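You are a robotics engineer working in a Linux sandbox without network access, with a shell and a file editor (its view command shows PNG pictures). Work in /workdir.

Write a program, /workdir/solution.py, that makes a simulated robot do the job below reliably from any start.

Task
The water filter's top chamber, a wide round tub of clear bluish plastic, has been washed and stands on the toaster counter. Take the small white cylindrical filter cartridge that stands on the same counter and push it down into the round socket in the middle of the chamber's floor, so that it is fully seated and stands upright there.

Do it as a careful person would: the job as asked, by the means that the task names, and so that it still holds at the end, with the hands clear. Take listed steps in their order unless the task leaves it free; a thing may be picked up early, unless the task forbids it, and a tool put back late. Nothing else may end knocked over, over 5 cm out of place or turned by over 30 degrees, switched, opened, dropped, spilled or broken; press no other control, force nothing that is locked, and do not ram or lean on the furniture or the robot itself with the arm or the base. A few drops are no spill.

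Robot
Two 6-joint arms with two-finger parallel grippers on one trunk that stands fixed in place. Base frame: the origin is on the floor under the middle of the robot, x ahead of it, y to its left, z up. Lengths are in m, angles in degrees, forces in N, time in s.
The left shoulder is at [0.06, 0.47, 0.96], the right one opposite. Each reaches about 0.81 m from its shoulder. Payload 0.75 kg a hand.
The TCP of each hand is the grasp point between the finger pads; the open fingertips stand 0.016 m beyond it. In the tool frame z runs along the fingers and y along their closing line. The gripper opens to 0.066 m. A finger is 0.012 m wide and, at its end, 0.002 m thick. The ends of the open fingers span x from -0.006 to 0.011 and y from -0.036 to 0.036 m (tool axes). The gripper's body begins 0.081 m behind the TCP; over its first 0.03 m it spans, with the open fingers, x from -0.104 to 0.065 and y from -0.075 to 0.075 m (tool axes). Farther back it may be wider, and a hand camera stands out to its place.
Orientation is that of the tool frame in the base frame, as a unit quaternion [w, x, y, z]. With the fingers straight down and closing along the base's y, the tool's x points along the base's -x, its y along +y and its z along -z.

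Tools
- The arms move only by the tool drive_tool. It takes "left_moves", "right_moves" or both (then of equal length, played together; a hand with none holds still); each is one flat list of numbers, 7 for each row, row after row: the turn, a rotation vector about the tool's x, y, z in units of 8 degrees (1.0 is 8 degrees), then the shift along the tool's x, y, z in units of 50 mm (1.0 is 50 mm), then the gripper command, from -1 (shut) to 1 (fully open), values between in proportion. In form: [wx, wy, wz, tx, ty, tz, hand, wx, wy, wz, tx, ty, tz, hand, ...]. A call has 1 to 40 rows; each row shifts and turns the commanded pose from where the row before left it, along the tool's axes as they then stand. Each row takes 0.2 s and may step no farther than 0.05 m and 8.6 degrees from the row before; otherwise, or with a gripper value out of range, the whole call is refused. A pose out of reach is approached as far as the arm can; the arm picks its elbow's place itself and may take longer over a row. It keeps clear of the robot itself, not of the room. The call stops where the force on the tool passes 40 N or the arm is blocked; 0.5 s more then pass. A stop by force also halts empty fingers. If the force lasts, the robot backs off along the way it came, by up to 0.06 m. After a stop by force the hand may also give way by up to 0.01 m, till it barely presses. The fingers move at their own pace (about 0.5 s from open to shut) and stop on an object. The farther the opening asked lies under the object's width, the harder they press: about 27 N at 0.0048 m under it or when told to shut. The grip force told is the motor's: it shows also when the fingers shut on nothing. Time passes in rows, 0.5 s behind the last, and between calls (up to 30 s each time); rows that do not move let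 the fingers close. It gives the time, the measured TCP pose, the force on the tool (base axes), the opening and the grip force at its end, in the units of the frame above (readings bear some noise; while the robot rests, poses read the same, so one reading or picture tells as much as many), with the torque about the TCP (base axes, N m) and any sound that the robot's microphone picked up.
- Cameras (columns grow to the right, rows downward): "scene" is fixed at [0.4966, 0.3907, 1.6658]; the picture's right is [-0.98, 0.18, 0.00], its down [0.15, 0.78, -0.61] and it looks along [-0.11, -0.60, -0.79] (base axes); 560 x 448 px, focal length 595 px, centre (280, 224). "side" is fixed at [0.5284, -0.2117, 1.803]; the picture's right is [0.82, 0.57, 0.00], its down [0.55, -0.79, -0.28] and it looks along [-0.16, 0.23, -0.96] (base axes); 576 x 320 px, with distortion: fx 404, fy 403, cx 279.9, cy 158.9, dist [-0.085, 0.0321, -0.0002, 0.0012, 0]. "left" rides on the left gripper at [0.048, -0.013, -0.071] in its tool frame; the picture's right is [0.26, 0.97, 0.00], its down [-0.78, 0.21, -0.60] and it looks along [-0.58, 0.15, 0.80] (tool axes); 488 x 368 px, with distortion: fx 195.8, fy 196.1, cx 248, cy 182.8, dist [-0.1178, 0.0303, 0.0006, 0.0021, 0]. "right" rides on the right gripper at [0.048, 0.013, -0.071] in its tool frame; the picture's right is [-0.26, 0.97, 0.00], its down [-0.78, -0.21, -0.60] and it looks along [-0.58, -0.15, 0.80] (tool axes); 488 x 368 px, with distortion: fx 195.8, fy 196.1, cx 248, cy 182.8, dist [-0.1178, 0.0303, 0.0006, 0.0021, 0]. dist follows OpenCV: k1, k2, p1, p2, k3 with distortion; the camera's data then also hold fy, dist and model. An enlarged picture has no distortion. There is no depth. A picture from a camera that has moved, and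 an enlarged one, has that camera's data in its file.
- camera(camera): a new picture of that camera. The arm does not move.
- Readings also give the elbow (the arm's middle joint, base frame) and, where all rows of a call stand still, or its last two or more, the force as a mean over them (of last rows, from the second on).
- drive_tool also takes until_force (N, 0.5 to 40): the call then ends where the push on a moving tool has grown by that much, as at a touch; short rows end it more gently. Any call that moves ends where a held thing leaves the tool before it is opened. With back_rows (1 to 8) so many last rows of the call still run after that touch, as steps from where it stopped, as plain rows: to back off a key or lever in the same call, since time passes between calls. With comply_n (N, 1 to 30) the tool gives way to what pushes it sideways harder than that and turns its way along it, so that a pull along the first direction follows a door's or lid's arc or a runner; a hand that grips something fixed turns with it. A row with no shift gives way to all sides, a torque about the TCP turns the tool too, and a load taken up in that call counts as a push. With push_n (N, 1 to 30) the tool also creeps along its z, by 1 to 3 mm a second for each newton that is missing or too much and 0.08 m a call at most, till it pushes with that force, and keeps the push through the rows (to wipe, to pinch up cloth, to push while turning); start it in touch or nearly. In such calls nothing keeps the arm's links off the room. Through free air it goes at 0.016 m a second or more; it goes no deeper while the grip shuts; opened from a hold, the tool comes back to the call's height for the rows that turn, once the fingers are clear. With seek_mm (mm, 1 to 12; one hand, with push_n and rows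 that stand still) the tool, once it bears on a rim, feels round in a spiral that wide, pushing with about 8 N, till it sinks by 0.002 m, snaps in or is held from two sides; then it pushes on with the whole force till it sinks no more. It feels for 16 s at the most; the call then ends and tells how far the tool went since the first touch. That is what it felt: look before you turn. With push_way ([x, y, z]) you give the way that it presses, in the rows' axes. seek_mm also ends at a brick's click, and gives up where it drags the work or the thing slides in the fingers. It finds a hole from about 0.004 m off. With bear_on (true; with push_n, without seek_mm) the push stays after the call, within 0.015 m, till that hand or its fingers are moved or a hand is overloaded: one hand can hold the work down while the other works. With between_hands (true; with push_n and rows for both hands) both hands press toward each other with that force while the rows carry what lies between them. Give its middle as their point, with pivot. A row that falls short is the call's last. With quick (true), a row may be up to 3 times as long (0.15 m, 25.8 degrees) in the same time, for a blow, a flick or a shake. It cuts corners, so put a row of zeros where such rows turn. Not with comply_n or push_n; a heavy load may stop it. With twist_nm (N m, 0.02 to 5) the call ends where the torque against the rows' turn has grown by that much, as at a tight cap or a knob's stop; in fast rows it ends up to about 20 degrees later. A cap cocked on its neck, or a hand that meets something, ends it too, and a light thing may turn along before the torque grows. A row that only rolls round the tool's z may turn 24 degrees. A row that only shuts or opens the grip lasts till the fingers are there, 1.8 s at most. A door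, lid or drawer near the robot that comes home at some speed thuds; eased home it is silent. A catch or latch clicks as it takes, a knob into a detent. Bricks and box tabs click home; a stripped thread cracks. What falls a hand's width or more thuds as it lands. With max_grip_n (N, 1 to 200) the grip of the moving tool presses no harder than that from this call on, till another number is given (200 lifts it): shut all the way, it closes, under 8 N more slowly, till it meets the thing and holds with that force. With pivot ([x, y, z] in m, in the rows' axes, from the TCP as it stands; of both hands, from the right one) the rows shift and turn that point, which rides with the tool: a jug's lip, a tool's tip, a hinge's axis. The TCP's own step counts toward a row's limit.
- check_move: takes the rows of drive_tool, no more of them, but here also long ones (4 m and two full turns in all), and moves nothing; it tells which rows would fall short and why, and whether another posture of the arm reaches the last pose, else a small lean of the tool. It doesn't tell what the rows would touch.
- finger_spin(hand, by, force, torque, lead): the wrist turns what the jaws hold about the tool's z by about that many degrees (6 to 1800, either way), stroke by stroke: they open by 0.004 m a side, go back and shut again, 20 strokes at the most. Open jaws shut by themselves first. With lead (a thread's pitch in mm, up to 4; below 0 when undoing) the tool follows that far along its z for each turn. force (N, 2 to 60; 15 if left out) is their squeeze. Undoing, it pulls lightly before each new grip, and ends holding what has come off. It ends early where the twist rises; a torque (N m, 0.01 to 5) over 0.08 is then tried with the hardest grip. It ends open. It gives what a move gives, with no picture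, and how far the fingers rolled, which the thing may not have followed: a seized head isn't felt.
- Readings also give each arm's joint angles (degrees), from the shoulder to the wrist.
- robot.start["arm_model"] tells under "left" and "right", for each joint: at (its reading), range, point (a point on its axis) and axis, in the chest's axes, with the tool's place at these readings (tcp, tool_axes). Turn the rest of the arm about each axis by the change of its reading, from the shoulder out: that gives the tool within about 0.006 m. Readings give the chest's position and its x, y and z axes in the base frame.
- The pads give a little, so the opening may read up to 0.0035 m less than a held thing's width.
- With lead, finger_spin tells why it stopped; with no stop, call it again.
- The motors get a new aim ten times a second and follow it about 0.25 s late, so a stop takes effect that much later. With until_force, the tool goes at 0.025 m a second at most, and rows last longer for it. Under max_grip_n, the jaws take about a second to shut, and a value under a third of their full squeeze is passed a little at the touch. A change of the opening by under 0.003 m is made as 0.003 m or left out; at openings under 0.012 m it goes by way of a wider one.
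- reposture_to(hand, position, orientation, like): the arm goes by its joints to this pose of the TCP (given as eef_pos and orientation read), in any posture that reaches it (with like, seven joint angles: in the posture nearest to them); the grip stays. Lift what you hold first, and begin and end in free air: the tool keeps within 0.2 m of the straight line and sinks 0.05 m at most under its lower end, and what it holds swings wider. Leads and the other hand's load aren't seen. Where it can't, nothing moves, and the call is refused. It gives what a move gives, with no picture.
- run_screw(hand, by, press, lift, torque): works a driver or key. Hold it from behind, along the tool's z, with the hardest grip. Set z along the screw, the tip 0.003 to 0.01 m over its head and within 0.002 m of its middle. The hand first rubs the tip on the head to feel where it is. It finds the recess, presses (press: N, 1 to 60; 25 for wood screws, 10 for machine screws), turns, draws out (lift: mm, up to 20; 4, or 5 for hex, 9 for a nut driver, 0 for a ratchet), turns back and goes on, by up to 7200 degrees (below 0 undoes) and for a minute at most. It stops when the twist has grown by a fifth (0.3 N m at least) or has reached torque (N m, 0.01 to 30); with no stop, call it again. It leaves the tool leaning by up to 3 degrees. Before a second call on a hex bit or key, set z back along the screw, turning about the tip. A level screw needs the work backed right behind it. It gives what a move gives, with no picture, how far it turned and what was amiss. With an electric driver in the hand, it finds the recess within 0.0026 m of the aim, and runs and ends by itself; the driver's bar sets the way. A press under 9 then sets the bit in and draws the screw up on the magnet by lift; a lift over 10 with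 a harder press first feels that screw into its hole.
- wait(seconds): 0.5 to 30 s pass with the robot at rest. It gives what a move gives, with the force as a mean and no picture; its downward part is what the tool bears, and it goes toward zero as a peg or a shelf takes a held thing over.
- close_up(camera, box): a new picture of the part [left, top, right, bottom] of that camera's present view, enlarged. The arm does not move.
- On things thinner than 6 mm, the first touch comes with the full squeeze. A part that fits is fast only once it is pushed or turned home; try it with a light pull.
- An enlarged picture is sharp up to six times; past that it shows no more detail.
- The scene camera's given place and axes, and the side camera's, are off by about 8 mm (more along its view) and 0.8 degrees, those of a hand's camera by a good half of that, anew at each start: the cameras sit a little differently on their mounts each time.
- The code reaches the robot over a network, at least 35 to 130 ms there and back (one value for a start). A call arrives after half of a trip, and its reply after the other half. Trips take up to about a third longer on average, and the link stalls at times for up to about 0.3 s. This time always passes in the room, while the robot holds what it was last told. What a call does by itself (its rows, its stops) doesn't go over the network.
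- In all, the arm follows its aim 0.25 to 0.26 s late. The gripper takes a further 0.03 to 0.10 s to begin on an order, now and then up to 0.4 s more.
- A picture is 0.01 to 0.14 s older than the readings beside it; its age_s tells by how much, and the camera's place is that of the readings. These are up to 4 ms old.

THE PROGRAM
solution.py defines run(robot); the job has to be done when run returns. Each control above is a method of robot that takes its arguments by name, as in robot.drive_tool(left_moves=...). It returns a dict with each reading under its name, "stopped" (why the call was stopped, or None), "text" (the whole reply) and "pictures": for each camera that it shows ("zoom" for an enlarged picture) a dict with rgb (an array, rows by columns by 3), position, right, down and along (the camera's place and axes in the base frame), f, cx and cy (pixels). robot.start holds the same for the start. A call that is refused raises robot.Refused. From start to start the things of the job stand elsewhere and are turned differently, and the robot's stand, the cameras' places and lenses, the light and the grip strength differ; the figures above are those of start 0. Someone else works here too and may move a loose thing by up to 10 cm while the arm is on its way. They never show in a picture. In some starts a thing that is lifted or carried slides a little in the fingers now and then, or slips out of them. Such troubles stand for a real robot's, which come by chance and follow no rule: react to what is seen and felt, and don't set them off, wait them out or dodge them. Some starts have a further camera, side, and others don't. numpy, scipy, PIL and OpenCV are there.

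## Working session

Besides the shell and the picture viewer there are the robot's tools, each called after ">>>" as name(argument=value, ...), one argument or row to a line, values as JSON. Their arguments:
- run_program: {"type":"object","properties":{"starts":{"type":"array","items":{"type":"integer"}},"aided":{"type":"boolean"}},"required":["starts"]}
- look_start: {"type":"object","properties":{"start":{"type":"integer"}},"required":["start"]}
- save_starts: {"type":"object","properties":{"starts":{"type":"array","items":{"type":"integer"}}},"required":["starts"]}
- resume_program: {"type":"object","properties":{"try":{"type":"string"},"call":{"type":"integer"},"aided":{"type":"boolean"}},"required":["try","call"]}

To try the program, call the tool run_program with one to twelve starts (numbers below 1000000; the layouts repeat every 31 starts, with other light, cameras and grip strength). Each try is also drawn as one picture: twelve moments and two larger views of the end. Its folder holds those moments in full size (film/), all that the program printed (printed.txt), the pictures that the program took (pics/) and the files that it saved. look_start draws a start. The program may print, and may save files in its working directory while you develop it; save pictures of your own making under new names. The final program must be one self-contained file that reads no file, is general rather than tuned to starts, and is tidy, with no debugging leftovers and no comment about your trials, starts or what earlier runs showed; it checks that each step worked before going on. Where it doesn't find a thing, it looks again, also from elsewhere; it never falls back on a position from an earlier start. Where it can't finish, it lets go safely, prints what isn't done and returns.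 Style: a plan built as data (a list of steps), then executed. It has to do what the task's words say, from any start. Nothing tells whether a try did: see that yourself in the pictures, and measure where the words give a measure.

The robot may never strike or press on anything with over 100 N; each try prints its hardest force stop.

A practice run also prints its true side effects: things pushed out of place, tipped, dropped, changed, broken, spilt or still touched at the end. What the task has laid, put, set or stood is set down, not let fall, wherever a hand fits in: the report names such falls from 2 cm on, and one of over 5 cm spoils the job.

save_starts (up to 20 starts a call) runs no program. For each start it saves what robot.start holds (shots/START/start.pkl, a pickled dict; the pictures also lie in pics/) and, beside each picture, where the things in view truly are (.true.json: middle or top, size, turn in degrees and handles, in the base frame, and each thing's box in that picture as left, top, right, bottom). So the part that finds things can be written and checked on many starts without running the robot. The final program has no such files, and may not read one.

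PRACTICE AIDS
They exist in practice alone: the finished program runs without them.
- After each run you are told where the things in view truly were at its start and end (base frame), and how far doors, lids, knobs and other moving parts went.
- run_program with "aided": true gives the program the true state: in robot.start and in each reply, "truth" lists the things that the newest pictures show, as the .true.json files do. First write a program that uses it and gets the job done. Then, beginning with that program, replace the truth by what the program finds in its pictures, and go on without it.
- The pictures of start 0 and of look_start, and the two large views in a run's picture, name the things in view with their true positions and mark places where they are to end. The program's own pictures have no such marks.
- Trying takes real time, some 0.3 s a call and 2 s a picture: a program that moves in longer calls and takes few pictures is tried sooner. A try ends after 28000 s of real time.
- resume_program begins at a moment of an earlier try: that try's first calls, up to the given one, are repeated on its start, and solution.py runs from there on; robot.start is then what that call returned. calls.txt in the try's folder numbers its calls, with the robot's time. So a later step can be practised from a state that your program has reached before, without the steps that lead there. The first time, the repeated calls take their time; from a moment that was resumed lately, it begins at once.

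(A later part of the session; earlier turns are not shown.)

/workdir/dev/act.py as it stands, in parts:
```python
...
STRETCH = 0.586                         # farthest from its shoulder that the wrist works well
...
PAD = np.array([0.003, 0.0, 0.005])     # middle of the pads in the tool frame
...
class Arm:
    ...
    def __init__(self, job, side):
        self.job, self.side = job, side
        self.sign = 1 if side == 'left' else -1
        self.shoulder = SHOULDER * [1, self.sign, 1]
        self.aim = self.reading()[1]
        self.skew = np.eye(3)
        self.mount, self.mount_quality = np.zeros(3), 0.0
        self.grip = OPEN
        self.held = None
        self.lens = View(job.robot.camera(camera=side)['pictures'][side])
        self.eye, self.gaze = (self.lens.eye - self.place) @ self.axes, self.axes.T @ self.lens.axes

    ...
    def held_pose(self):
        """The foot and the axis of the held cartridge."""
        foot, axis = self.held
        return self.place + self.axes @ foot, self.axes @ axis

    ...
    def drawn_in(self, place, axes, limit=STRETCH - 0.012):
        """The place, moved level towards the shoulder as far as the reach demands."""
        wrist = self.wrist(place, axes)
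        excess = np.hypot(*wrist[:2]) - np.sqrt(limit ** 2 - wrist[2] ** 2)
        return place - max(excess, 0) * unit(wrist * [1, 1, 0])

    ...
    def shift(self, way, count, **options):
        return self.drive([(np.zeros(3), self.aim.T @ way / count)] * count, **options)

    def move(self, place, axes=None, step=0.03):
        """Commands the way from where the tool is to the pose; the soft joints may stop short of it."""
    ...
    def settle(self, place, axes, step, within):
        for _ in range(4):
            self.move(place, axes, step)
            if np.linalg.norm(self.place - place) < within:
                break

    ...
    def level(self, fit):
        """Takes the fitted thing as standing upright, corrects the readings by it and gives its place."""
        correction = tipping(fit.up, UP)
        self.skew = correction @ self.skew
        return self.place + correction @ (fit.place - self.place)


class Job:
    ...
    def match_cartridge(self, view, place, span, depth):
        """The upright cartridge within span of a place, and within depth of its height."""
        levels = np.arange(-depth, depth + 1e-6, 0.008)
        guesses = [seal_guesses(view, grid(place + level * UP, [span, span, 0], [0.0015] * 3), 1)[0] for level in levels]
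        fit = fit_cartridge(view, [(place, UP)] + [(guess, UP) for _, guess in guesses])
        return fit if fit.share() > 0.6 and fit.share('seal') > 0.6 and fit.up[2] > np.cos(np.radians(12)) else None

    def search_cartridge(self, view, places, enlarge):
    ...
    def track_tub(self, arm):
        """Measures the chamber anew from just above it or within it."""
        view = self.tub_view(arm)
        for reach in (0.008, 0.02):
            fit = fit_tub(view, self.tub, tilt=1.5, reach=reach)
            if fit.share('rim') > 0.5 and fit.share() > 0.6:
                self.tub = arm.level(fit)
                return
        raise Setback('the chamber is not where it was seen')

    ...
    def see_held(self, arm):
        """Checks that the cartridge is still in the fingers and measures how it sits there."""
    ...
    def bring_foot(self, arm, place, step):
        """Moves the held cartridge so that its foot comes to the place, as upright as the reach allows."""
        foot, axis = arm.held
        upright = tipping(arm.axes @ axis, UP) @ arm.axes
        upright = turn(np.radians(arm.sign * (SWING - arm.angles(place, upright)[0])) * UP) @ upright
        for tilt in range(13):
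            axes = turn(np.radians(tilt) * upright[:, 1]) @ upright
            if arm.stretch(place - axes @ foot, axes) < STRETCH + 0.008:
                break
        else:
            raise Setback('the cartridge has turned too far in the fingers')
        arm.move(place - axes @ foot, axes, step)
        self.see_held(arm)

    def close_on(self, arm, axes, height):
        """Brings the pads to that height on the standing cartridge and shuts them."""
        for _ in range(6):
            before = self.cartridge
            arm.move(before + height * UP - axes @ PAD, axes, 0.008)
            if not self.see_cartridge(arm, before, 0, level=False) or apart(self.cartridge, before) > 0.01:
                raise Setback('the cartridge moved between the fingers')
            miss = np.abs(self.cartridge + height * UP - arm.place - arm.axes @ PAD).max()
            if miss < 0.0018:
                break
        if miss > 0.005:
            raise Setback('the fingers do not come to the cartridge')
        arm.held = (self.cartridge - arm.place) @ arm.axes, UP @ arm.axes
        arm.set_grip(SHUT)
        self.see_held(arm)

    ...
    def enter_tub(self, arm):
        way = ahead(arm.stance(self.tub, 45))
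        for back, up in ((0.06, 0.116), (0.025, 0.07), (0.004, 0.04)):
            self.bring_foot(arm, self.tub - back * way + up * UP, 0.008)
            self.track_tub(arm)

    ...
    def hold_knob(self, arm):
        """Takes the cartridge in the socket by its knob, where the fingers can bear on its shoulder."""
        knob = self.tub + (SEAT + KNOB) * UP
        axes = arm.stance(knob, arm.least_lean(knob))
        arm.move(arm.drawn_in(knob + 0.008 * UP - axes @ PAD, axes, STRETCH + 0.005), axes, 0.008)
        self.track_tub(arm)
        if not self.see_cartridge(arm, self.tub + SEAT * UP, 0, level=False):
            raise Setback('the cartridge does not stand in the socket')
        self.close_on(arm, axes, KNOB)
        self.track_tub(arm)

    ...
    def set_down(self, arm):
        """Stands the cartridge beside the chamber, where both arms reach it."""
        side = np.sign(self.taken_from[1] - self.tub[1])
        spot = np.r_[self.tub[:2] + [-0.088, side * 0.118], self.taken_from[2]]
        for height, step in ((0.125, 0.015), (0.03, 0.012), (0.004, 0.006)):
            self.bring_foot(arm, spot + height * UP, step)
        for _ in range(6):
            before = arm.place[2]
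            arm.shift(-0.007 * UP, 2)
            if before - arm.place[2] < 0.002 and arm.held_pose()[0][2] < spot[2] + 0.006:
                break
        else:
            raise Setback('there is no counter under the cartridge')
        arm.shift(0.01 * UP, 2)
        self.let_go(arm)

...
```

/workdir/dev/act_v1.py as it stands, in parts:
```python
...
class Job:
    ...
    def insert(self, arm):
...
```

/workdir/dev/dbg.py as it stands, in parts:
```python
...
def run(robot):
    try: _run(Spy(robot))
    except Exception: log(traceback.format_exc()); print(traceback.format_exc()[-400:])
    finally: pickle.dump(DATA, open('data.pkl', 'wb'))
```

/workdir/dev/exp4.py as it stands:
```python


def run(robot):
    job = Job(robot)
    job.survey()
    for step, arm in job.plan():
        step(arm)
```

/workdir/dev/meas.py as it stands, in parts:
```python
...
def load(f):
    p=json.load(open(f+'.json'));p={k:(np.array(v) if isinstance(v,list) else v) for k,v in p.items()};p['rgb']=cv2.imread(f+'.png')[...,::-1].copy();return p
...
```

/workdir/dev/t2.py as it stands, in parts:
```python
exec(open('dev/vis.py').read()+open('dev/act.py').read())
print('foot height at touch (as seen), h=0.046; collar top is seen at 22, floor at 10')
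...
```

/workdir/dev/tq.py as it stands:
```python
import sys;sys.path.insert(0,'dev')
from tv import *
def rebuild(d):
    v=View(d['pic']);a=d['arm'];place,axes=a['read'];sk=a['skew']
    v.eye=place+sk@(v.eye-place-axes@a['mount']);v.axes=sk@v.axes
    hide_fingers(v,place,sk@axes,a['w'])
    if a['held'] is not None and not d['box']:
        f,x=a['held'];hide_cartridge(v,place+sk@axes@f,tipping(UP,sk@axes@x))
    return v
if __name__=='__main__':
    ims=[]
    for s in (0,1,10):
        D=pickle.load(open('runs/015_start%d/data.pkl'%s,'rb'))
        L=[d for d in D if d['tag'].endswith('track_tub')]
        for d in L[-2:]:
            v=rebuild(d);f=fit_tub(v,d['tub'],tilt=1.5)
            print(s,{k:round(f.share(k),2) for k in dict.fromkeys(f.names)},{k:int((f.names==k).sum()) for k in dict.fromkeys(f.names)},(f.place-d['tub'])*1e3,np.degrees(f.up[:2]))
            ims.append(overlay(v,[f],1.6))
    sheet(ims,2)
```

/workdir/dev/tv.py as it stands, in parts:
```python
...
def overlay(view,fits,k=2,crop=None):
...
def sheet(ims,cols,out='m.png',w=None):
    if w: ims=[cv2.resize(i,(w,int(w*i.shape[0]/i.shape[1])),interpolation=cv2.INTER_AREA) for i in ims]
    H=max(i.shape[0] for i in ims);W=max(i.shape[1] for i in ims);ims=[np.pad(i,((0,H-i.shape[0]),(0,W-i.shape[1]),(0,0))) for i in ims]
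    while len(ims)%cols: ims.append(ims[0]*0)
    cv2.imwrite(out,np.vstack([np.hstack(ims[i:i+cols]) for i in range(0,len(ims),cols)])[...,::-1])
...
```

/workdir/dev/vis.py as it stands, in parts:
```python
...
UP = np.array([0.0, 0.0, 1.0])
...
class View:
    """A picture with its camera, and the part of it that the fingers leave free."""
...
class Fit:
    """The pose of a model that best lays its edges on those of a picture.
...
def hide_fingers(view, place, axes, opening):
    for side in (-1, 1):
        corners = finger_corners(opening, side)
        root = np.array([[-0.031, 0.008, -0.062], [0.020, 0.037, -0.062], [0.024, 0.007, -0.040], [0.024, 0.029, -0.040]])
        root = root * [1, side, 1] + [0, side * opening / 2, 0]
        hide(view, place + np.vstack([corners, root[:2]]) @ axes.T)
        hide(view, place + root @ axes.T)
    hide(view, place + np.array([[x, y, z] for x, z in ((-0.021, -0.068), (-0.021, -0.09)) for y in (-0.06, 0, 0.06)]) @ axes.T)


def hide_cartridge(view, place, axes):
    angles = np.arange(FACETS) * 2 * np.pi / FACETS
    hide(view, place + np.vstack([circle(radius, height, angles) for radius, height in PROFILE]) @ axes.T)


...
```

>>> run_program(
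  starts=[1,0,13],
  aided=true,
)

```text
start 1: the program ran to its end; ended at 53 s after 51 calls; force stops 0; side effects: filter cartridge is still touched; picture: runs/016_start1/film.png
truly, at the start (base frame, m): new filter cartridge middle [0.588, -0.281, 0.947], turned 131.0 degrees; filter cartridge socket top [0.56, 0.01, 0.918], turned 180.0 degrees; microwave popcorn button middle [0.58, 0.377, 1.045], slid to -0.0 (shut 0.0, open 0.002); microwave one minute button middle [0.58, 0.377, 1.021], slid to -0.0 (shut 0.0, open 0.002); microwave four minute button middle [0.58, 0.377, 0.998], slid to -0.0 (shut 0.0, open 0.002); microwave plus ten seconds button middle [0.58, 0.377, 0.974], slid to -0.0 (shut 0.0, open 0.002); microwave door middle [0.592, 0.594, 0.995], turned to 0.0 degrees (shut 0.0, open 92.0)
truly, at the end (base frame, m): new filter cartridge middle [0.561, 0.007, 0.962], turned 161.0 degrees; filter cartridge socket top [0.56, 0.01, 0.918], turned 180.0 degrees; filter top chamber middle [0.56, 0.01, 0.955], turned 180.0 degrees; toaster cancel button middle [0.701, 0.166, 0.995], slid to -0.0 (shut 0.0, open 0.002); cutlery drawer middle [0.629, -0.048, 0.75], slid to 0.0 (shut 0.0, open 0.417); toaster shade dial middle [0.697, 0.202, 0.96], turned to 100.0 degrees (shut 0.0, open 200.0); toaster lever middle [0.787, 0.202, 1.027], slid to -0.0 (shut 0.0, open 0.055); lid middle [0.86, 0.082, 0.956], turned -175.0 degrees; small food tub middle [0.86, 0.082, 0.934], turned -175.0 degrees; microwave popcorn button middle [0.58, 0.377, 1.045], slid to -0.0 (shut 0.0, open 0.002); microwave one minute button middle [0.58, 0.377, 1.021], slid to -0.0 (shut 0.0, open 0.002); toaster middle [0.825, 0.202, 1.001],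 turned -90.0 degrees; microwave four minute button middle [0.58, 0.377, 0.998], slid to -0.0 (shut 0.0, open 0.002); microwave plus ten seconds button middle [0.58, 0.377, 0.974], slid to -0.0 (shut 0.0, open 0.002); microwave door release button middle [0.58, 0.351, 0.895], slid to -0.0 (shut 0.0, open 0.002); microwave door middle [0.592, 0.594, 0.995], turned to 0.0 degrees (shut 0.0, open 92.0)
truly, parts that move: microwave popcorn button slides from 0 (shut) to 2 (open) mm: -0 at the start, -0 to -0 on the way, -0 at the end; microwave one minute button slides from 0 (shut) to 2 (open) mm: -0 at the start, -0 to -0 on the way, -0 at the end; microwave four minute button slides from 0 (shut) to 2 (open) mm: -0 at the start, -0 to -0 on the way, -0 at the end; microwave plus ten seconds button slides from 0 (shut) to 2 (open) mm: -0 at the start, -0 to -0 on the way, -0 at the end; microwave door turns from 0 (shut) to 92 (open) degrees: 0 at the start, 0 to 0 on the way, 0 at the end; toaster cancel button slides from 0 (shut) to 2 (open) mm: -0 at the start, -0 to -0 on the way, -0 at the end; toaster shade dial turns from 0 (shut) to 200 (open) degrees: 100 at the start, 100 to 100 on the way, 100 at the end; cutlery drawer slides from 0 (shut) to 417 (open) mm: 0 at the start, 0 to 0 on the way, 0 at the end
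 **k)
               ~^^^^^^^^^^^^^^^
  File "solution.py", line 776, in lower_into_socket
    self.track_tub(arm)
    ~~~~~~~~~~~~~~^^^^^
  File "solution.py", line 907, in g
    try: out = f(self, *a, **k)
               ~^^^^^^^^^^^^^^^
  File "solution.py", line 590, in track_tub
    raise Setback('the chamber is not where it was seen')
<run_path>.Setback: the chamber is not where it was seen

start 0: the program ran to its end; ended at 54 s after 45 calls; force stops 0; side effects: filter cartridge is still touched; picture: runs/016_start0/film.png
truly, at the start (base frame, m): new filter cartridge middle [0.488, -0.163, 0.947], turned -91.0 degrees; filter cartridge socket top [0.56, 0.06, 0.918], turned 180.0 degrees; filter top chamber middle [0.56, 0.06, 0.955], turned 180.0 degrees
truly, at the end (base frame, m): new filter cartridge middle [0.474, -0.047, 0.947], turned -57.0 degrees; filter cartridge socket top [0.56, 0.06, 0.918], turned 180.0 degrees; filter top chamber middle [0.56, 0.06, 0.955], turned 180.0 degrees; cutlery drawer middle [0.629, 0.002, 0.75], slid to 0.0 (shut 0.0, open 0.417); microwave popcorn button middle [0.58, 0.427, 1.045], slid to -0.0 (shut 0.0, open 0.002); microwave one minute button middle [0.58, 0.427, 1.021], slid to -0.0 (shut 0.0, open 0.002); toaster cancel button middle [0.701, 0.216, 0.995], slid to -0.0 (shut 0.0, open 0.002); toaster shade dial middle [0.697, 0.252, 0.96], turned to 100.0 degrees (shut 0.0, open 200.0); microwave door middle [0.592, 0.644, 0.995], turned to 0.0 degrees (shut 0.0, open 92.0); microwave door release button middle [0.58, 0.401, 0.895], slid to -0.0 (shut 0.0, open 0.002); lid middle [0.86, 0.132, 0.956], turned -175.0 degrees; small food tub middle [0.86, 0.132, 0.934],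 turned -175.0 degrees; toaster lever middle [0.787, 0.252, 1.027], slid to -0.0 (shut 0.0, open 0.055)
truly, parts that move: microwave popcorn button slides from 0 (shut) to 2 (open) mm: -0 at the start, -0 to -0 on the way, -0 at the end; microwave one minute button slides from 0 (shut) to 2 (open) mm: -0 at the start, -0 to -0 on the way, -0 at the end; microwave door turns from 0 (shut) to 92 (open) degrees: 0 at the start, 0 to 0 on the way, 0 at the end; microwave door release button slides from 0 (shut) to 2 (open) mm: -0 at the start, -0 to -0 on the way, -0 at the end; toaster cancel button slides from 0 (shut) to 2 (open) mm: -0 at the start, -0 to -0 on the way, -0 at the end; toaster shade dial turns from 0 (shut) to 200 (open) degrees: 100 at the start, 100 to 100 on the way, 100 at the end; cutlery drawer slides from 0 (shut) to 417 (open) mm: 0 at the start, 0 to 0 on the way, 0 at the end; microwave potato button slides from 0 (shut) to 2 (open) mm: -0 at the start, -0 to -0 on the way, -0 at the end
ne 951, in run
    try: _run(Spy(robot))
         ~~~~^^^^^^^^^^^^
  File "solution.py", line 879, in run
    step(arm)
    ~~~~^^^^^
  File "solution.py", line 907, in g
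    try: out = f(self, *a, **k)
               ~^^^^^^^^^^^^^^^
  File "solution.py", line 816, in set_down
    raise Setback('there is no counter under the cartridge')
<run_path>.Setback: there is no counter under the cartridge

start 13: the program ran to its end; ended at 65 s after 61 calls; force stops 0; side effects: none; picture: runs/016_start13/film.png
truly, at the start (base frame, m): new filter cartridge middle [0.641, -0.192, 0.947], turned 25.0 degrees; filter cartridge socket top [0.51, -0.04, 0.918], turned 180.0 degrees; filter top chamber middle [0.51, -0.04, 0.955], turned 180.0 degrees; microwave three minute button middle [0.53, 0.275, 1.021], slid to -0.0 (shut 0.0, open 0.002); microwave six minute button middle [0.53, 0.275, 0.998], slid to -0.0 (shut 0.0, open 0.002); microwave plus sixty seconds button middle [0.53, 0.275, 0.974], slid to -0.0 (shut 0.0, open 0.002); microwave start button middle [0.53, 0.275, 0.946], slid to -0.0 (shut 0.0, open 0.002); toaster cancel button middle [0.651, 0.116, 0.995], slid to -0.0 (shut 0.0, open 0.002); toaster shade dial middle [0.647, 0.152, 0.96], turned to 100.0 degrees (shut 0.0, open 200.0); microwave door release button middle [0.53, 0.301, 0.895], slid to -0.0 (shut 0.0, open 0.002)
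truly, at the end (base frame, m): new filter cartridge middle [0.512, -0.038, 0.955], turned 41.0 degrees; filter cartridge socket top [0.51, -0.04, 0.918], turned 180.0 degrees; filter top chamber middle [0.51, -0.04, 0.955], turned 180.0 degrees; toaster cancel button middle [0.651, 0.116, 0.995], slid to -0.0 (shut 0.0, open 0.002); toaster shade dial middle [0.647, 0.152, 0.96], turned to 100.0 degrees (shut 0.0, open 200.0); cutlery drawer middle [0.579, -0.098, 0.75], slid to 0.0 (shut 0.0, open 0.417); toaster lever middle [0.737, 0.152, 1.027], slid to -0.0 (shut 0.0, open 0.055); microwave door middle [0.542, 0.544, 0.995], turned to 0.0 degrees (shut 0.0, open 92.0); lid middle [0.81, 0.032, 0.956], turned -175.0 degrees; small food tub middle [0.81, 0.032, 0.934], turned -175.0 degrees; microwave plus sixty seconds button middle [0.53, 0.275, 0.974], slid to -0.0 (shut 0.0, open 0.002); microwave six minute button middle [0.53, 0.275, 0.998], slid to -0.0 (shut 0.0, open 0.002); microwave start button middle [0.53, 0.275, 0.946], slid to -0.0 (shut 0.0, open 0.002); microwave three minute button middle [0.53, 0.275, 1.021], slid to -0.0 (shut 0.0, open 0.002); toaster middle [0.775, 0.152, 1.001], turned -90.0 degrees; microwave door release button middle [0.53, 0.301, 0.895], slid to -0.0 (shut 0.0, open 0.002)
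truly, parts that move: microwave three minute button slides from 0 (shut) to 2 (open) mm: -0 at the start, -0 to -0 on the way, -0 at the end; microwave six minute button slides from 0 (shut) to 2 (open) mm: -0 at the start, -0 to -0 on the way, -0 at the end; microwave plus sixty seconds button slides from 0 (shut) to 2 (open) mm: -0 at the start, -0 to -0 on the way, -0 at the end; microwave start button slides from 0 (shut) to 2 (open) mm: -0 at the start, -0 to -0 on the way, -0 at the end; toaster cancel button slides from 0 (shut) to 2 (open) mm: -0 at the start, -0 to -0 on the way, -0 at the end; toaster shade dial turns from 0 (shut) to 200 (open) degrees: 100 at the start, 100 to 100 on the way, 100 at the end; microwave door release button slides from 0 (shut) to 2 (open) mm: -0 at the start, -0 to -0 on the way, -0 at the end; microwave door turns from 0 (shut) to 92 (open) degrees: 0 at the start, 0 to 0 on the way, 0 at the end
 in run
    try: _run(Spy(robot))
         ~~~~^^^^^^^^^^^^
  File "solution.py", line 879, in run
    step(arm)
    ~~~~^^^^^
  File "solution.py", line 907, in g
    try: out = f(self, *a, **k)
               ~^^^^^^^^^^^^^^^
  File "solution.py", line 791, in hold_knob
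    raise Setback('the cartridge does not stand in the socket')
<run_path>.Setback: the cartridge does not stand in the socket
```

```bash
cd /workdir; sed -n '/== done enter_tub/,/Traceback/p' runs/016_start1/log.txt | grep -v '^held'| cut -c1-200; echo; sed -n '/== done lift/,/Traceback/p' runs/016_start0/log.txt | cut -c1-200; echo;  sed -n '/== done enter_tub/,/Traceback/p' runs/016_start13/log.txt | grep -v '^held'| cut -c1-200
```

```text
== done enter_tub t 47.4 right
  drive r n3 t49.0 [560.8   0.2 978.7] [13.  45.6 -0.7] D582 F [-20.6, -22.1, -5.5] w41.6 q [ -18.   51. -158.]   
track foot [-0.1 -0.1 28.7] tub [566.6   2.5 906.7] [ 4.  -1.2] gap 18.3 ri0.79 fl1.00 so1.00 bo1.00 all0.94 TRUE c [562.  10. 974.] tilt 1 c-k [ 2.  0. 27.]
  drive r n5 t51.1 [563.9   2.2 973.2] [12.9 46.8 -0.2] D581 F [0.6, 1.9, 6.7] w41.6 q [ -19.   48. -157.]   
track foot [ 2.9  3.1 24.6] tub [567.2   1.7 905.9] [ 3.7 -1.4] gap 12.9 ri0.83 fl0.96 so1.00 bo1.00 all0.94 TRUE c [564.  12. 969.] tilt 1 c-k [ 4.  2. 22.]
  drive r n2 t52.4 [560.4  -1.9 965.8] [13.5 43.8 -0.8] D583 F [-22.9, -25.1, -6.8] w41.6 q [ -18.   52. -158.]   
!! SETBACK /lower_into_socket/track_tub the chamber is not where it was seen
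Traceback (most recent call last):

== done lift t 41.0 right
  drive r n8 t43.3 [ 455.5  -60.4 1092.5] [13.2 46.8  0.2] D502 F [-11.4, -13.5, -7.0] w41.5 q [ -14.   42. -155.]   
held h38.3 [ 0.4 -0.5  0.4] lean 45.2 roll 0.0 fo0.30 se1.00 sh1.00 ne0.91 kn0.84 si0.90 all0.88 TRUE c [ 468.  -60. 1078.] tilt 1 c-k [ -92. -120.  131.]
  drive r n10 t46.1 [460.  -49.5 988.2] [13.  46.   0.2] D468 F [1.4, 3.0, 5.6] w41.5 q [ -19.   26. -149.]   
held h39.0 [ 0.6 -0.5  0.6] lean 45.4 roll 0.1 fo0.30 se1.00 sh1.00 ne0.91 kn0.92 si0.70 all0.89 TRUE c [471. -48. 974.] tilt 1 c-k [ -89. -108.   27.]
  drive r n6 t48.1 [458.9 -52.5 961.1] [12.7 46.4 -0. ] D455 F [-0.7, -2.0, 8.0] w41.5 q [ -25.   21. -143.]   
held h38.2 [ 0.3 -0.5  0.3] lean 45.0 roll 0.1 fo0.50 se0.75 sh1.00 ne0.83 kn0.86 si1.00 all0.88 TRUE c [471. -51. 948.] tilt 0 c-k [ -89. -111.    1.]
  drive r n2 t49.3 [459.7 -51.7 960.6] [12.8 46.9 -0.2] D454 F [0.6, 2.4, 12.5] w41.5 q [ -26.   21. -142.]   
  drive r n2 t50.3 [460.3 -50.7 960.3] [12.8 47.7  0.2] D453 F [1.9, 4.2, 16.7] w41.5 q [ -28.   19. -140.]   
  drive r n2 t51.3 [461.1 -49.4 959.8] [12.7 48.4  0.3] D452 F [0.1, 2.3, 18.6] w41.5 q [ -29.   18. -138.]   
  drive r n2 t52.3 [461.6 -48.8 959.3] [12.6 49.1  0.5] D450 F [-2.6, -1.4, 22.4] w41.5 q [ -31.   17. -136.]   
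  drive r n2 t53.4 [462.4 -47.3 958.4] [12.6 49.7  0.6] D450 F [-2.0, 0.7, 25.1] w41.7 q [ -33.   16. -134.]   
  drive r n2 t54.5 [463.5 -46.8 956.6] [12.5 50.2  0.7] D449 F [-3.5, -1.6, 25.8] w41.7 q [ -35.   15. -132.]   
!! SETBACK /set_down there is no counter under the cartridge
Traceback (most recent call last):

== done enter_tub t 52.6 right
  drive r n3 t54.3 [ 505.8  -39.3 1000.4] [13.3 38.2  1.1] D537 F [-0.6, -1.5, 3.8] w42.6 q [ -14.   47. -157.]   
track foot [ 3.6 -0.2 35. ] tub [510.5 -34.8 911.1] [0.7 0.6] gap 44.9 ri0.96 fl0.95 so0.80 bo0.50 all0.96 TRUE c [515. -40. 980.] tilt 1 c-k [ 5.  0. 33.]
  drive r n2 t55.7 [503.7 -36.6 995.9] [13.3 37.9  0.7] D537 F [3.0, 3.6, 5.0] w42.6 q [ -14.   47. -157.]   
track foot [ 0.9  2.5 30.4] tub [510.4 -34.8 911.2] [0.6 0.6] gap 40.9 ri0.92 fl0.97 so0.70 bo0.60 all0.96 TRUE c [512. -37. 975.] tilt 1 c-k [ 2.  3. 28.]
  drive r n1 t57.0 [501.7 -38.1 990.1] [13.3 37.2  0.4] D535 F [-2.2, -3.2, 0.2] w42.6 q [ -14.   47. -157.]   
track foot [-1.5 -0.2 24.8] tub [511.1 -35.2 911.2] [0.5 0.2] gap 36.3 ri0.92 fl0.95 so0.50 bo0.10 all0.95 TRUE c [511. -39. 969.] tilt 1 c-k [ 1.  1. 22.]
  drive r n4 t58.9 [501.6 -37.9 979.4] [13.  37.9  0.6] D530 F [3.1, 3.8, 6.7] w42.6 q [ -14.   44. -157.]   
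track foot [-0.8  0.5 14.6] tub [510.  -34.7 910.6] [0.4 0.5] gap 25.5 ri0.55 fl0.98 so0.60 bo0.40 all0.89 TRUE c [511. -39. 959.] tilt 1 c-k [ 1.  1. 12.]
  drive r n2 t60.4 [503.2 -37.1 976.1] [13.1 38.2  0.6] D528 F [6.2, 9.7, 11.4] w42.6 q [ -15.   43. -156.]   
track foot [ 0.9  1.1 11.5] tub [510.2 -34.2 910.4] [0.4 0.5] gap 21.7 ri0.53 fl1.00 so0.70 bo0.50 all0.89 TRUE c [512. -38. 956.] tilt 1 c-k [2. 2. 9.]
== done lower_into_socket t 60.4 right
  drive r n2 t62.9 [503.6 -37.3 976.4] [13.  38.3  0.5] D528 F [-1.4, -1.8, -1.5] w52.6 q [ -15.   43. -156.]   
== done let_go t 62.9 right
  drive r n3 t64.1 [503.5 -39.7 977.5] [13.5 37.7  0.2] D529 F [-3.9, -3.0, -3.9] w52.6 q [ -15.   44. -156.]   
track foot None tub [510.1 -34.4 911. ] [0.4 0.6] gap 22.7 ri0.55 fl0.98 so0.75 bo0.80 all0.87 TRUE c [512. -38. 955.] tilt 0 c-k [2. 2. 8.]
see_cart False False [0.4 0.6] fo0.30 se0.55 sh1.00 ne0.97 kn0.93 si1.00 all0.90 TRUE c [512. -38. 955.] tilt 0 c-k [2. 2. 8.]
!! SETBACK /hold_knob the cartridge does not stand in the socket
Traceback (most recent call last):
```

```bash
cd /workdir; cat > dev/last.py <<'E'
import sys;sys.path.insert(0,'dev')
from tq import *
# usage: last.py run:index ...  shows the logged fit of that picture
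ims=[]
for a in sys.argv[1:]:
    r,i=a.split(':');D=pickle.load(open('runs/%s/data.pkl'%r,'rb'));d=D[int(i)]
    v=rebuild(d) if d['arm'] else View(d['pic'])
    fits=[]
    for name,place,axes,share,eye,ax in d.get('fits',[])[-1:]:
        v.eye,v.axes=eye,ax
        if name=='fit_tub' and d['cart'] is not None and not d['arm']['held']: hide_cartridge(v,d['cart'],np.eye(3))
        f=Fit(v,tub_edges if name=='fit_tub' else cartridge_edges,place,axes,[1e-5]*3+[1e-3]*3,[3]);fits.append(f)
        print(a,d['tag'],name,place*1e3,np.degrees(axes[:2,2]),'%.2f'%share,{str(k):(round(float(f.share(k)),2),int((f.names==k).sum())) for k in dict.fromkeys(f.names)})
    im=overlay(v,fits,1.4).copy();m=cv2.resize(v.free,im.shape[1::-1])<0.5;im[m]=im[m]*0.7+[0,0,70]
    ims.append(im)
sheet(ims,2)
E
python3 dev/last.py 016_start1:-1 016_start13:-1; python3 -c "
import pickle;d=pickle.load(open('/workdir/shots/0/start.pkl','rb'));print([j['range'] for j in d['arm_model']['right']['joints']] if 'joints' in d['arm_model']['right'] else d['arm_model']['right'])" | cut -c1-600
```

```text
016_start1:-1 /lower_into_socket/track_tub fit_tub [566.3   2.5 906.3] [ 0.1 -0.2] 0.87 {'rim': (0.5, 22), 'floor': (0.95, 60), 'socket': (0.8, 10), 'bore': (0.7, 7)}
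016_start13:-1 /hold_knob/see_cartridge fit_cartridge [511.4 -32.9 922. ] [-1.3  0. ] 0.90 {'foot': (0.2, 2), 'seal': (0.7, 20), 'shoulder': (1.0, 17), 'neck': (0.97, 29), 'knob': (0.93, 42), 'side': (1.0, 12)}
{'at': [49.15, 0.18, 0.0, 74.94, 0.06, 105.46, 49.04], 'range': [[-175.0, 175.0], [-104.0, 70.0], [0.0, 0.0], [2.0, 178.0], [-175.0, 175.0], [-105.0, 126.0], [-175.0, 175.0]], 'point': [[0.06, -0.47, -0.048], [0.06, -0.47, 0.0], [0.06, -0.47, 0.0], [0.0996, -0.4243, 0.2998], [0.226, -0.2781, 0.3512], [0.2892, -0.205, 0.3769], [0.2884, -0.2057, 0.2721]], 'axis': [[0.0, 0.0, 1.0], [-0.7564, 0.6541, 0.0], [0.0, 0.0, 0.0], [-0.7564, 0.6541, 0.0], [0.6322, 0.731, 0.2569], [-0.7566, 0.6539, 0.0009], [-0.0072, -0.0069, -1.0]], 'slides': [False, False, False, False, False, False, False], 'tcp': [0.287
```

View /workdir/m.png

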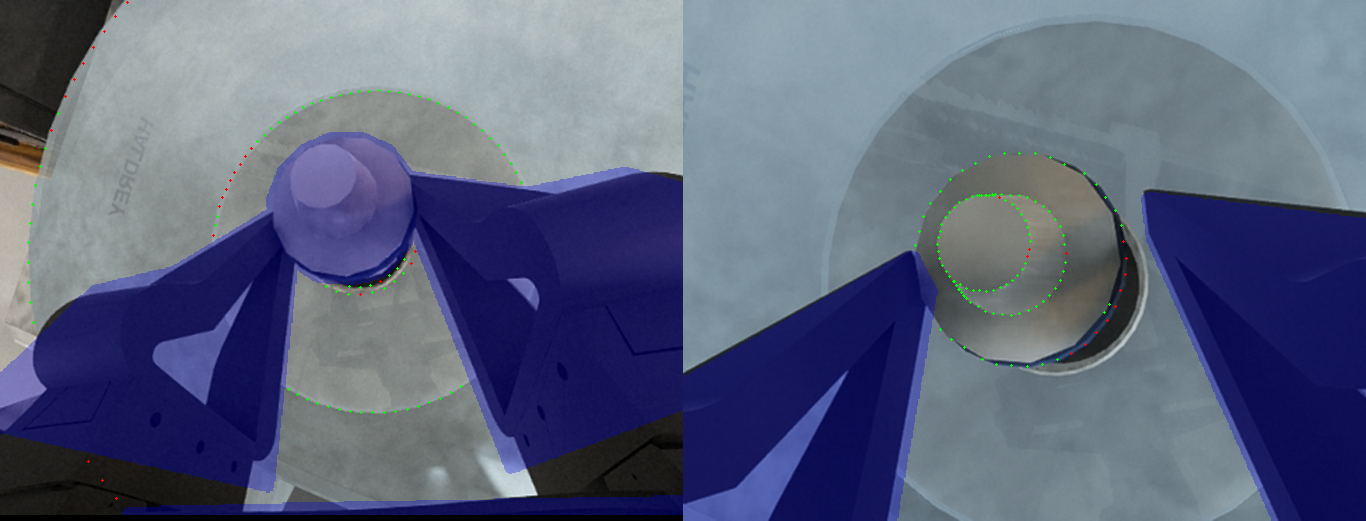

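```bash
cd /workdir; python3 - <<'E'
s=open('dev/vis.py').read()
s=s.replace("""        root = np.array([[-0.031, 0.008, -0.062], [0.020, 0.037, -0.062], [0.024, 0.007, -0.040], [0.024, 0.029, -0.040]])
""","""        root = np.array([[-0.031, 0.008, -0.062], [0.020, 0.037, -0.062], [0.024, 0.007, -0.040], [0.024, 0.029, -0.040],
                         [-0.031, 0.008, -0.08], [0.005, 0.037, -0.08]])
""")
open('dev/vis.py','w').write(s)
s=open('dev/act.py').read()
def rep(a,b):
    global s
    assert s.count(a)==1,(s.count(a),a)
    s=s.replace(a,b)
rep("""            if fit.share('rim') > 0.5 and fit.share() > 0.6:
                self.tub = arm.level(fit)
""","""            if fit.share() > 0.6:
                self.tub = fit.place
""")
rep("""        return fit if fit.share() > 0.6 and fit.share('seal') > 0.6 and fit.up[2] > np.cos(np.radians(12)) else None
""","""        sure = fit.share() > 0.6 and fit.share() + 0.5 * fit.share('seal') > 0.9
        return fit if sure and fit.up[2] > np.cos(np.radians(12)) else None
""")
rep("""        arm.move(place - axes @ foot, axes, step)
        self.see_held(arm)
""","""        if Rotation.from_matrix(arm.carry.T @ axes).magnitude() > np.radians(2.5):
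            arm.carry = axes
        arm.move(place - arm.carry @ foot, arm.carry, step)
        self.see_held(arm)
""")
rep("""        self.held = None
        self.lens""","""        self.held = None                # foot and axis of the cartridge in the tool frame
        self.carry = self.aim           # the hand's axes with it, kept steady against the joints' friction
        self.lens""")
rep("""        arm.held = (self.cartridge - arm.place) @ arm.axes, UP @ arm.axes
""","""        arm.held, arm.carry = ((self.cartridge - arm.place) @ arm.axes, UP @ arm.axes), axes
""")
rep("((0.06, 0.116), (0.025, 0.07), (0.004, 0.04))","((0.06, 0.116), (0.02, 0.08), (0.0, 0.056), (0.0, 0.041))")
rep("""        arm.move(arm.drawn_in(knob + 0.008 * UP - axes @ PAD, axes, STRETCH + 0.005), axes, 0.008)
""","""        arm.settle(arm.drawn_in(knob + 0.008 * UP - axes @ PAD, axes, STRETCH + 0.005), axes, 0.008, 0.006)
""")
rep("arm.held_pose()[0][2] < spot[2] + 0.006","arm.held_pose()[0][2] < spot[2] + 0.012")
rep("""        arm.shift(0.01 * UP, 2)
""","""        arm.shift(0.012 * UP, 2)
""")
open('dev/act.py','w').write(s)
s=open('dev/dbg.py').read()
s=s.replace("print(traceback.format_exc()[-400:])","print(traceback.format_exc()[-100:])")
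open('dev/dbg.py','w').write(s)
E
cat dev/vis.py dev/act.py dev/exp4.py dev/dbg.py > solution.py
```

```text
(no output)
```

>>> run_program(
  starts=[1,0,13],
  aided=true,
)

```text
start 1: the program ran to its end; ended at 99 s after 93 calls; force stops 1, the hardest at 40 N; side effects: none; picture: runs/017_start1/film.png
truly, at the start (base frame, m): new filter cartridge middle [0.588, -0.281, 0.947], turned 131.0 degrees; filter cartridge socket top [0.56, 0.01, 0.918], turned 180.0 degrees; microwave popcorn button middle [0.58, 0.377, 1.045], slid to -0.0 (shut 0.0, open 0.002); microwave one minute button middle [0.58, 0.377, 1.021], slid to -0.0 (shut 0.0, open 0.002); microwave four minute button middle [0.58, 0.377, 0.998], slid to -0.0 (shut 0.0, open 0.002); microwave plus ten seconds button middle [0.58, 0.377, 0.974], slid to -0.0 (shut 0.0, open 0.002); microwave door middle [0.592, 0.594, 0.995], turned to 0.0 degrees (shut 0.0, open 92.0)
truly, at the end (base frame, m): new filter cartridge middle [0.564, 0.014, 0.955], turned 163.0 degrees; filter cartridge socket top [0.563, 0.013, 0.918], turned 179.0 degrees; microwave popcorn button middle [0.58, 0.377, 1.045], slid to -0.0 (shut 0.0, open 0.002); microwave one minute button middle [0.58, 0.377, 1.021], slid to -0.0 (shut 0.0, open 0.002); microwave four minute button middle [0.58, 0.377, 0.998], slid to -0.0 (shut 0.0, open 0.002); microwave plus ten seconds button middle [0.58, 0.377, 0.974], slid to -0.0 (shut 0.0, open 0.002); microwave door middle [0.592, 0.594, 0.995], turned to 0.0 degrees (shut 0.0, open 92.0)
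truly, parts that move: microwave popcorn button slides from 0 (shut) to 2 (open) mm: -0 at the start, -0 to -0 on the way, -0 at the end; microwave one minute button slides from 0 (shut) to 2 (open) mm: -0 at the start, -0 to -0 on the way, -0 at the end; microwave four minute button slides from 0 (shut) to 2 (open) mm: -0 at the start, -0 to -0 on the way, -0 at the end; microwave plus ten seconds button slides from 0 (shut) to 2 (open) mm: -0 at the start, -0 to -0 on the way, -0 at the end; microwave door turns from 0 (shut) to 92 (open) degrees: 0 at the start, 0 to 0 on the way, 0 at the end; toaster cancel button slides from 0 (shut) to 2 (open) mm: -0 at the start, -0 to -0 on the way, -0 at the end; toaster shade dial turns from 0 (shut) to 200 (open) degrees: 100 at the start, 100 to 100 on the way, 100 at the end; cutlery drawer slides from 0 (shut) to 417 (open) mm: 0 at the start, 0 to 0 on the way, 0 at the end

start 0: the program ran to its end; ended at 72 s after 58 calls; force stops 0; side effects: none; picture: runs/017_start0/film.png
truly, at the start (base frame, m): new filter cartridge middle [0.488, -0.163, 0.947], turned -91.0 degrees; filter cartridge socket top [0.56, 0.06, 0.918], turned 180.0 degrees; filter top chamber middle [0.56, 0.06, 0.955], turned 180.0 degrees
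truly, at the end (base frame, m): new filter cartridge middle [0.47, -0.052, 0.947], turned -56.0 degrees; filter cartridge socket top [0.56, 0.06, 0.918], turned 180.0 degrees; filter top chamber middle [0.56, 0.06, 0.955], turned 180.0 degrees; microwave popcorn button middle [0.58, 0.427, 1.045], slid to -0.0 (shut 0.0, open 0.002); microwave one minute button middle [0.58, 0.427, 1.021], slid to -0.0 (shut 0.0, open 0.002); microwave two minute button middle [0.58, 0.401, 1.021], slid to -0.0 (shut 0.0, open 0.002); microwave three minute button middle [0.58, 0.375, 1.021], slid to -0.0 (shut 0.0, open 0.002); microwave four minute button middle [0.58, 0.427, 0.998], slid to -0.0 (shut 0.0, open 0.002); microwave five minute button middle [0.58, 0.401, 0.998], slid to -0.0 (shut 0.0, open 0.002); microwave six minute button middle [0.58, 0.375, 0.998], slid to -0.0 (shut 0.0, open 0.002); microwave plus ten seconds button middle [0.58, 0.427, 0.974], slid to -0.0 (shut 0.0, open 0.002); microwave plus thirty seconds button middle [0.58, 0.401, 0.974], slid to -0.0 (shut 0.0, open 0.002); microwave plus sixty seconds button middle [0.58, 0.375, 0.974], slid to -0.0 (shut 0.0, open 0.002); microwave stop button middle [0.58, 0.427, 0.946], slid to -0.0 (shut 0.0, open 0.002); microwave start button middle [0.58, 0.375, 0.946], slid to -0.0 (shut 0.0, open 0.002); microwave door middle [0.592, 0.644, 0.995], turned to 0.0 degrees (shut 0.0, open 92.0)
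truly, parts that move: microwave popcorn button slides from 0 (shut) to 2 (open) mm: -0 at the start, -0 to -0 on the way, -0 at the end; microwave one minute button slides from 0 (shut) to 2 (open) mm: -0 at the start, -0 to -0 on the way, -0 at the end; microwave door turns from 0 (shut) to 92 (open) degrees: 0 at the start, 0 to 0 on the way, 0 at the end; microwave door release button slides from 0 (shut) to 2 (open) mm: -0 at the start, -0 to -0 on the way, -0 at the end; toaster cancel button slides from 0 (shut) to 2 (open) mm: -0 at the start, -0 to -0 on the way, -0 at the end; toaster shade dial turns from 0 (shut) to 200 (open) degrees: 100 at the start, 100 to 100 on the way, 100 at the end; cutlery drawer slides from 0 (shut) to 417 (open) mm: 0 at the start, 0 to 0 on the way, 0 at the end; microwave potato button slides from 0 (shut) to 2 (open) mm: -0 at the start, -0 to -0 on the way, -0 at the end
nswer
Refused: row 11 steps farther than a row can; nothing moved

start 13: the program ran to its end; ended at 91 s after 80 calls; force stops 0; side effects: none; picture: runs/017_start13/film.png
truly, at the start (base frame, m): new filter cartridge middle [0.641, -0.192, 0.947], turned 25.0 degrees; filter cartridge socket top [0.51, -0.04, 0.918], turned 180.0 degrees; filter top chamber middle [0.51, -0.04, 0.955], turned 180.0 degrees; microwave three minute button middle [0.53, 0.275, 1.021], slid to -0.0 (shut 0.0, open 0.002); microwave six minute button middle [0.53, 0.275, 0.998], slid to -0.0 (shut 0.0, open 0.002); microwave plus sixty seconds button middle [0.53, 0.275, 0.974], slid to -0.0 (shut 0.0, open 0.002); microwave start button middle [0.53, 0.275, 0.946], slid to -0.0 (shut 0.0, open 0.002); toaster cancel button middle [0.651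, 0.116, 0.995], slid to -0.0 (shut 0.0, open 0.002); toaster shade dial middle [0.647, 0.152, 0.96], turned to 100.0 degrees (shut 0.0, open 200.0); microwave door release button middle [0.53, 0.301, 0.895], slid to -0.0 (shut 0.0, open 0.002)
truly, at the end (base frame, m): new filter cartridge middle [0.511, -0.04, 0.955], turned 36.0 degrees; filter cartridge socket top [0.51, -0.04, 0.918], turned 180.0 degrees; microwave door middle [0.542, 0.544, 0.995], turned to 0.0 degrees (shut 0.0, open 92.0); microwave three minute button middle [0.53, 0.275, 1.021], slid to -0.0 (shut 0.0, open 0.002); microwave six minute button middle [0.53, 0.275, 0.998], slid to -0.0 (shut 0.0, open 0.002); microwave plus sixty seconds button middle [0.53, 0.275, 0.974], slid to -0.0 (shut 0.0, open 0.002); microwave start button middle [0.53, 0.275, 0.946], slid to -0.0 (shut 0.0, open 0.002); microwave door release button middle [0.53, 0.301, 0.895], slid to -0.0 (shut 0.0, open 0.002)
truly, parts that move: microwave three minute button slides from 0 (shut) to 2 (open) mm: -0 at the start, -0 to -0 on the way, -0 at the end; microwave six minute button slides from 0 (shut) to 2 (open) mm: -0 at the start, -0 to -0 on the way, -0 at the end; microwave plus sixty seconds button slides from 0 (shut) to 2 (open) mm: -0 at the start, -0 to -0 on the way, -0 at the end; microwave start button slides from 0 (shut) to 2 (open) mm: -0 at the start, -0 to -0 on the way, -0 at the end; toaster cancel button slides from 0 (shut) to 2 (open) mm: -0 at the start, -0 to -0 on the way, -0 at the end; toaster shade dial turns from 0 (shut) to 200 (open) degrees: 100 at the start, 100 to 100 on the way, 100 at the end; microwave door release button slides from 0 (shut) to 2 (open) mm: -0 at the start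, -0 to -0 on the way, -0 at the end; microwave door turns from 0 (shut) to 92 (open) degrees: 0 at the start, 0 to 0 on the way, 0 at the end
```

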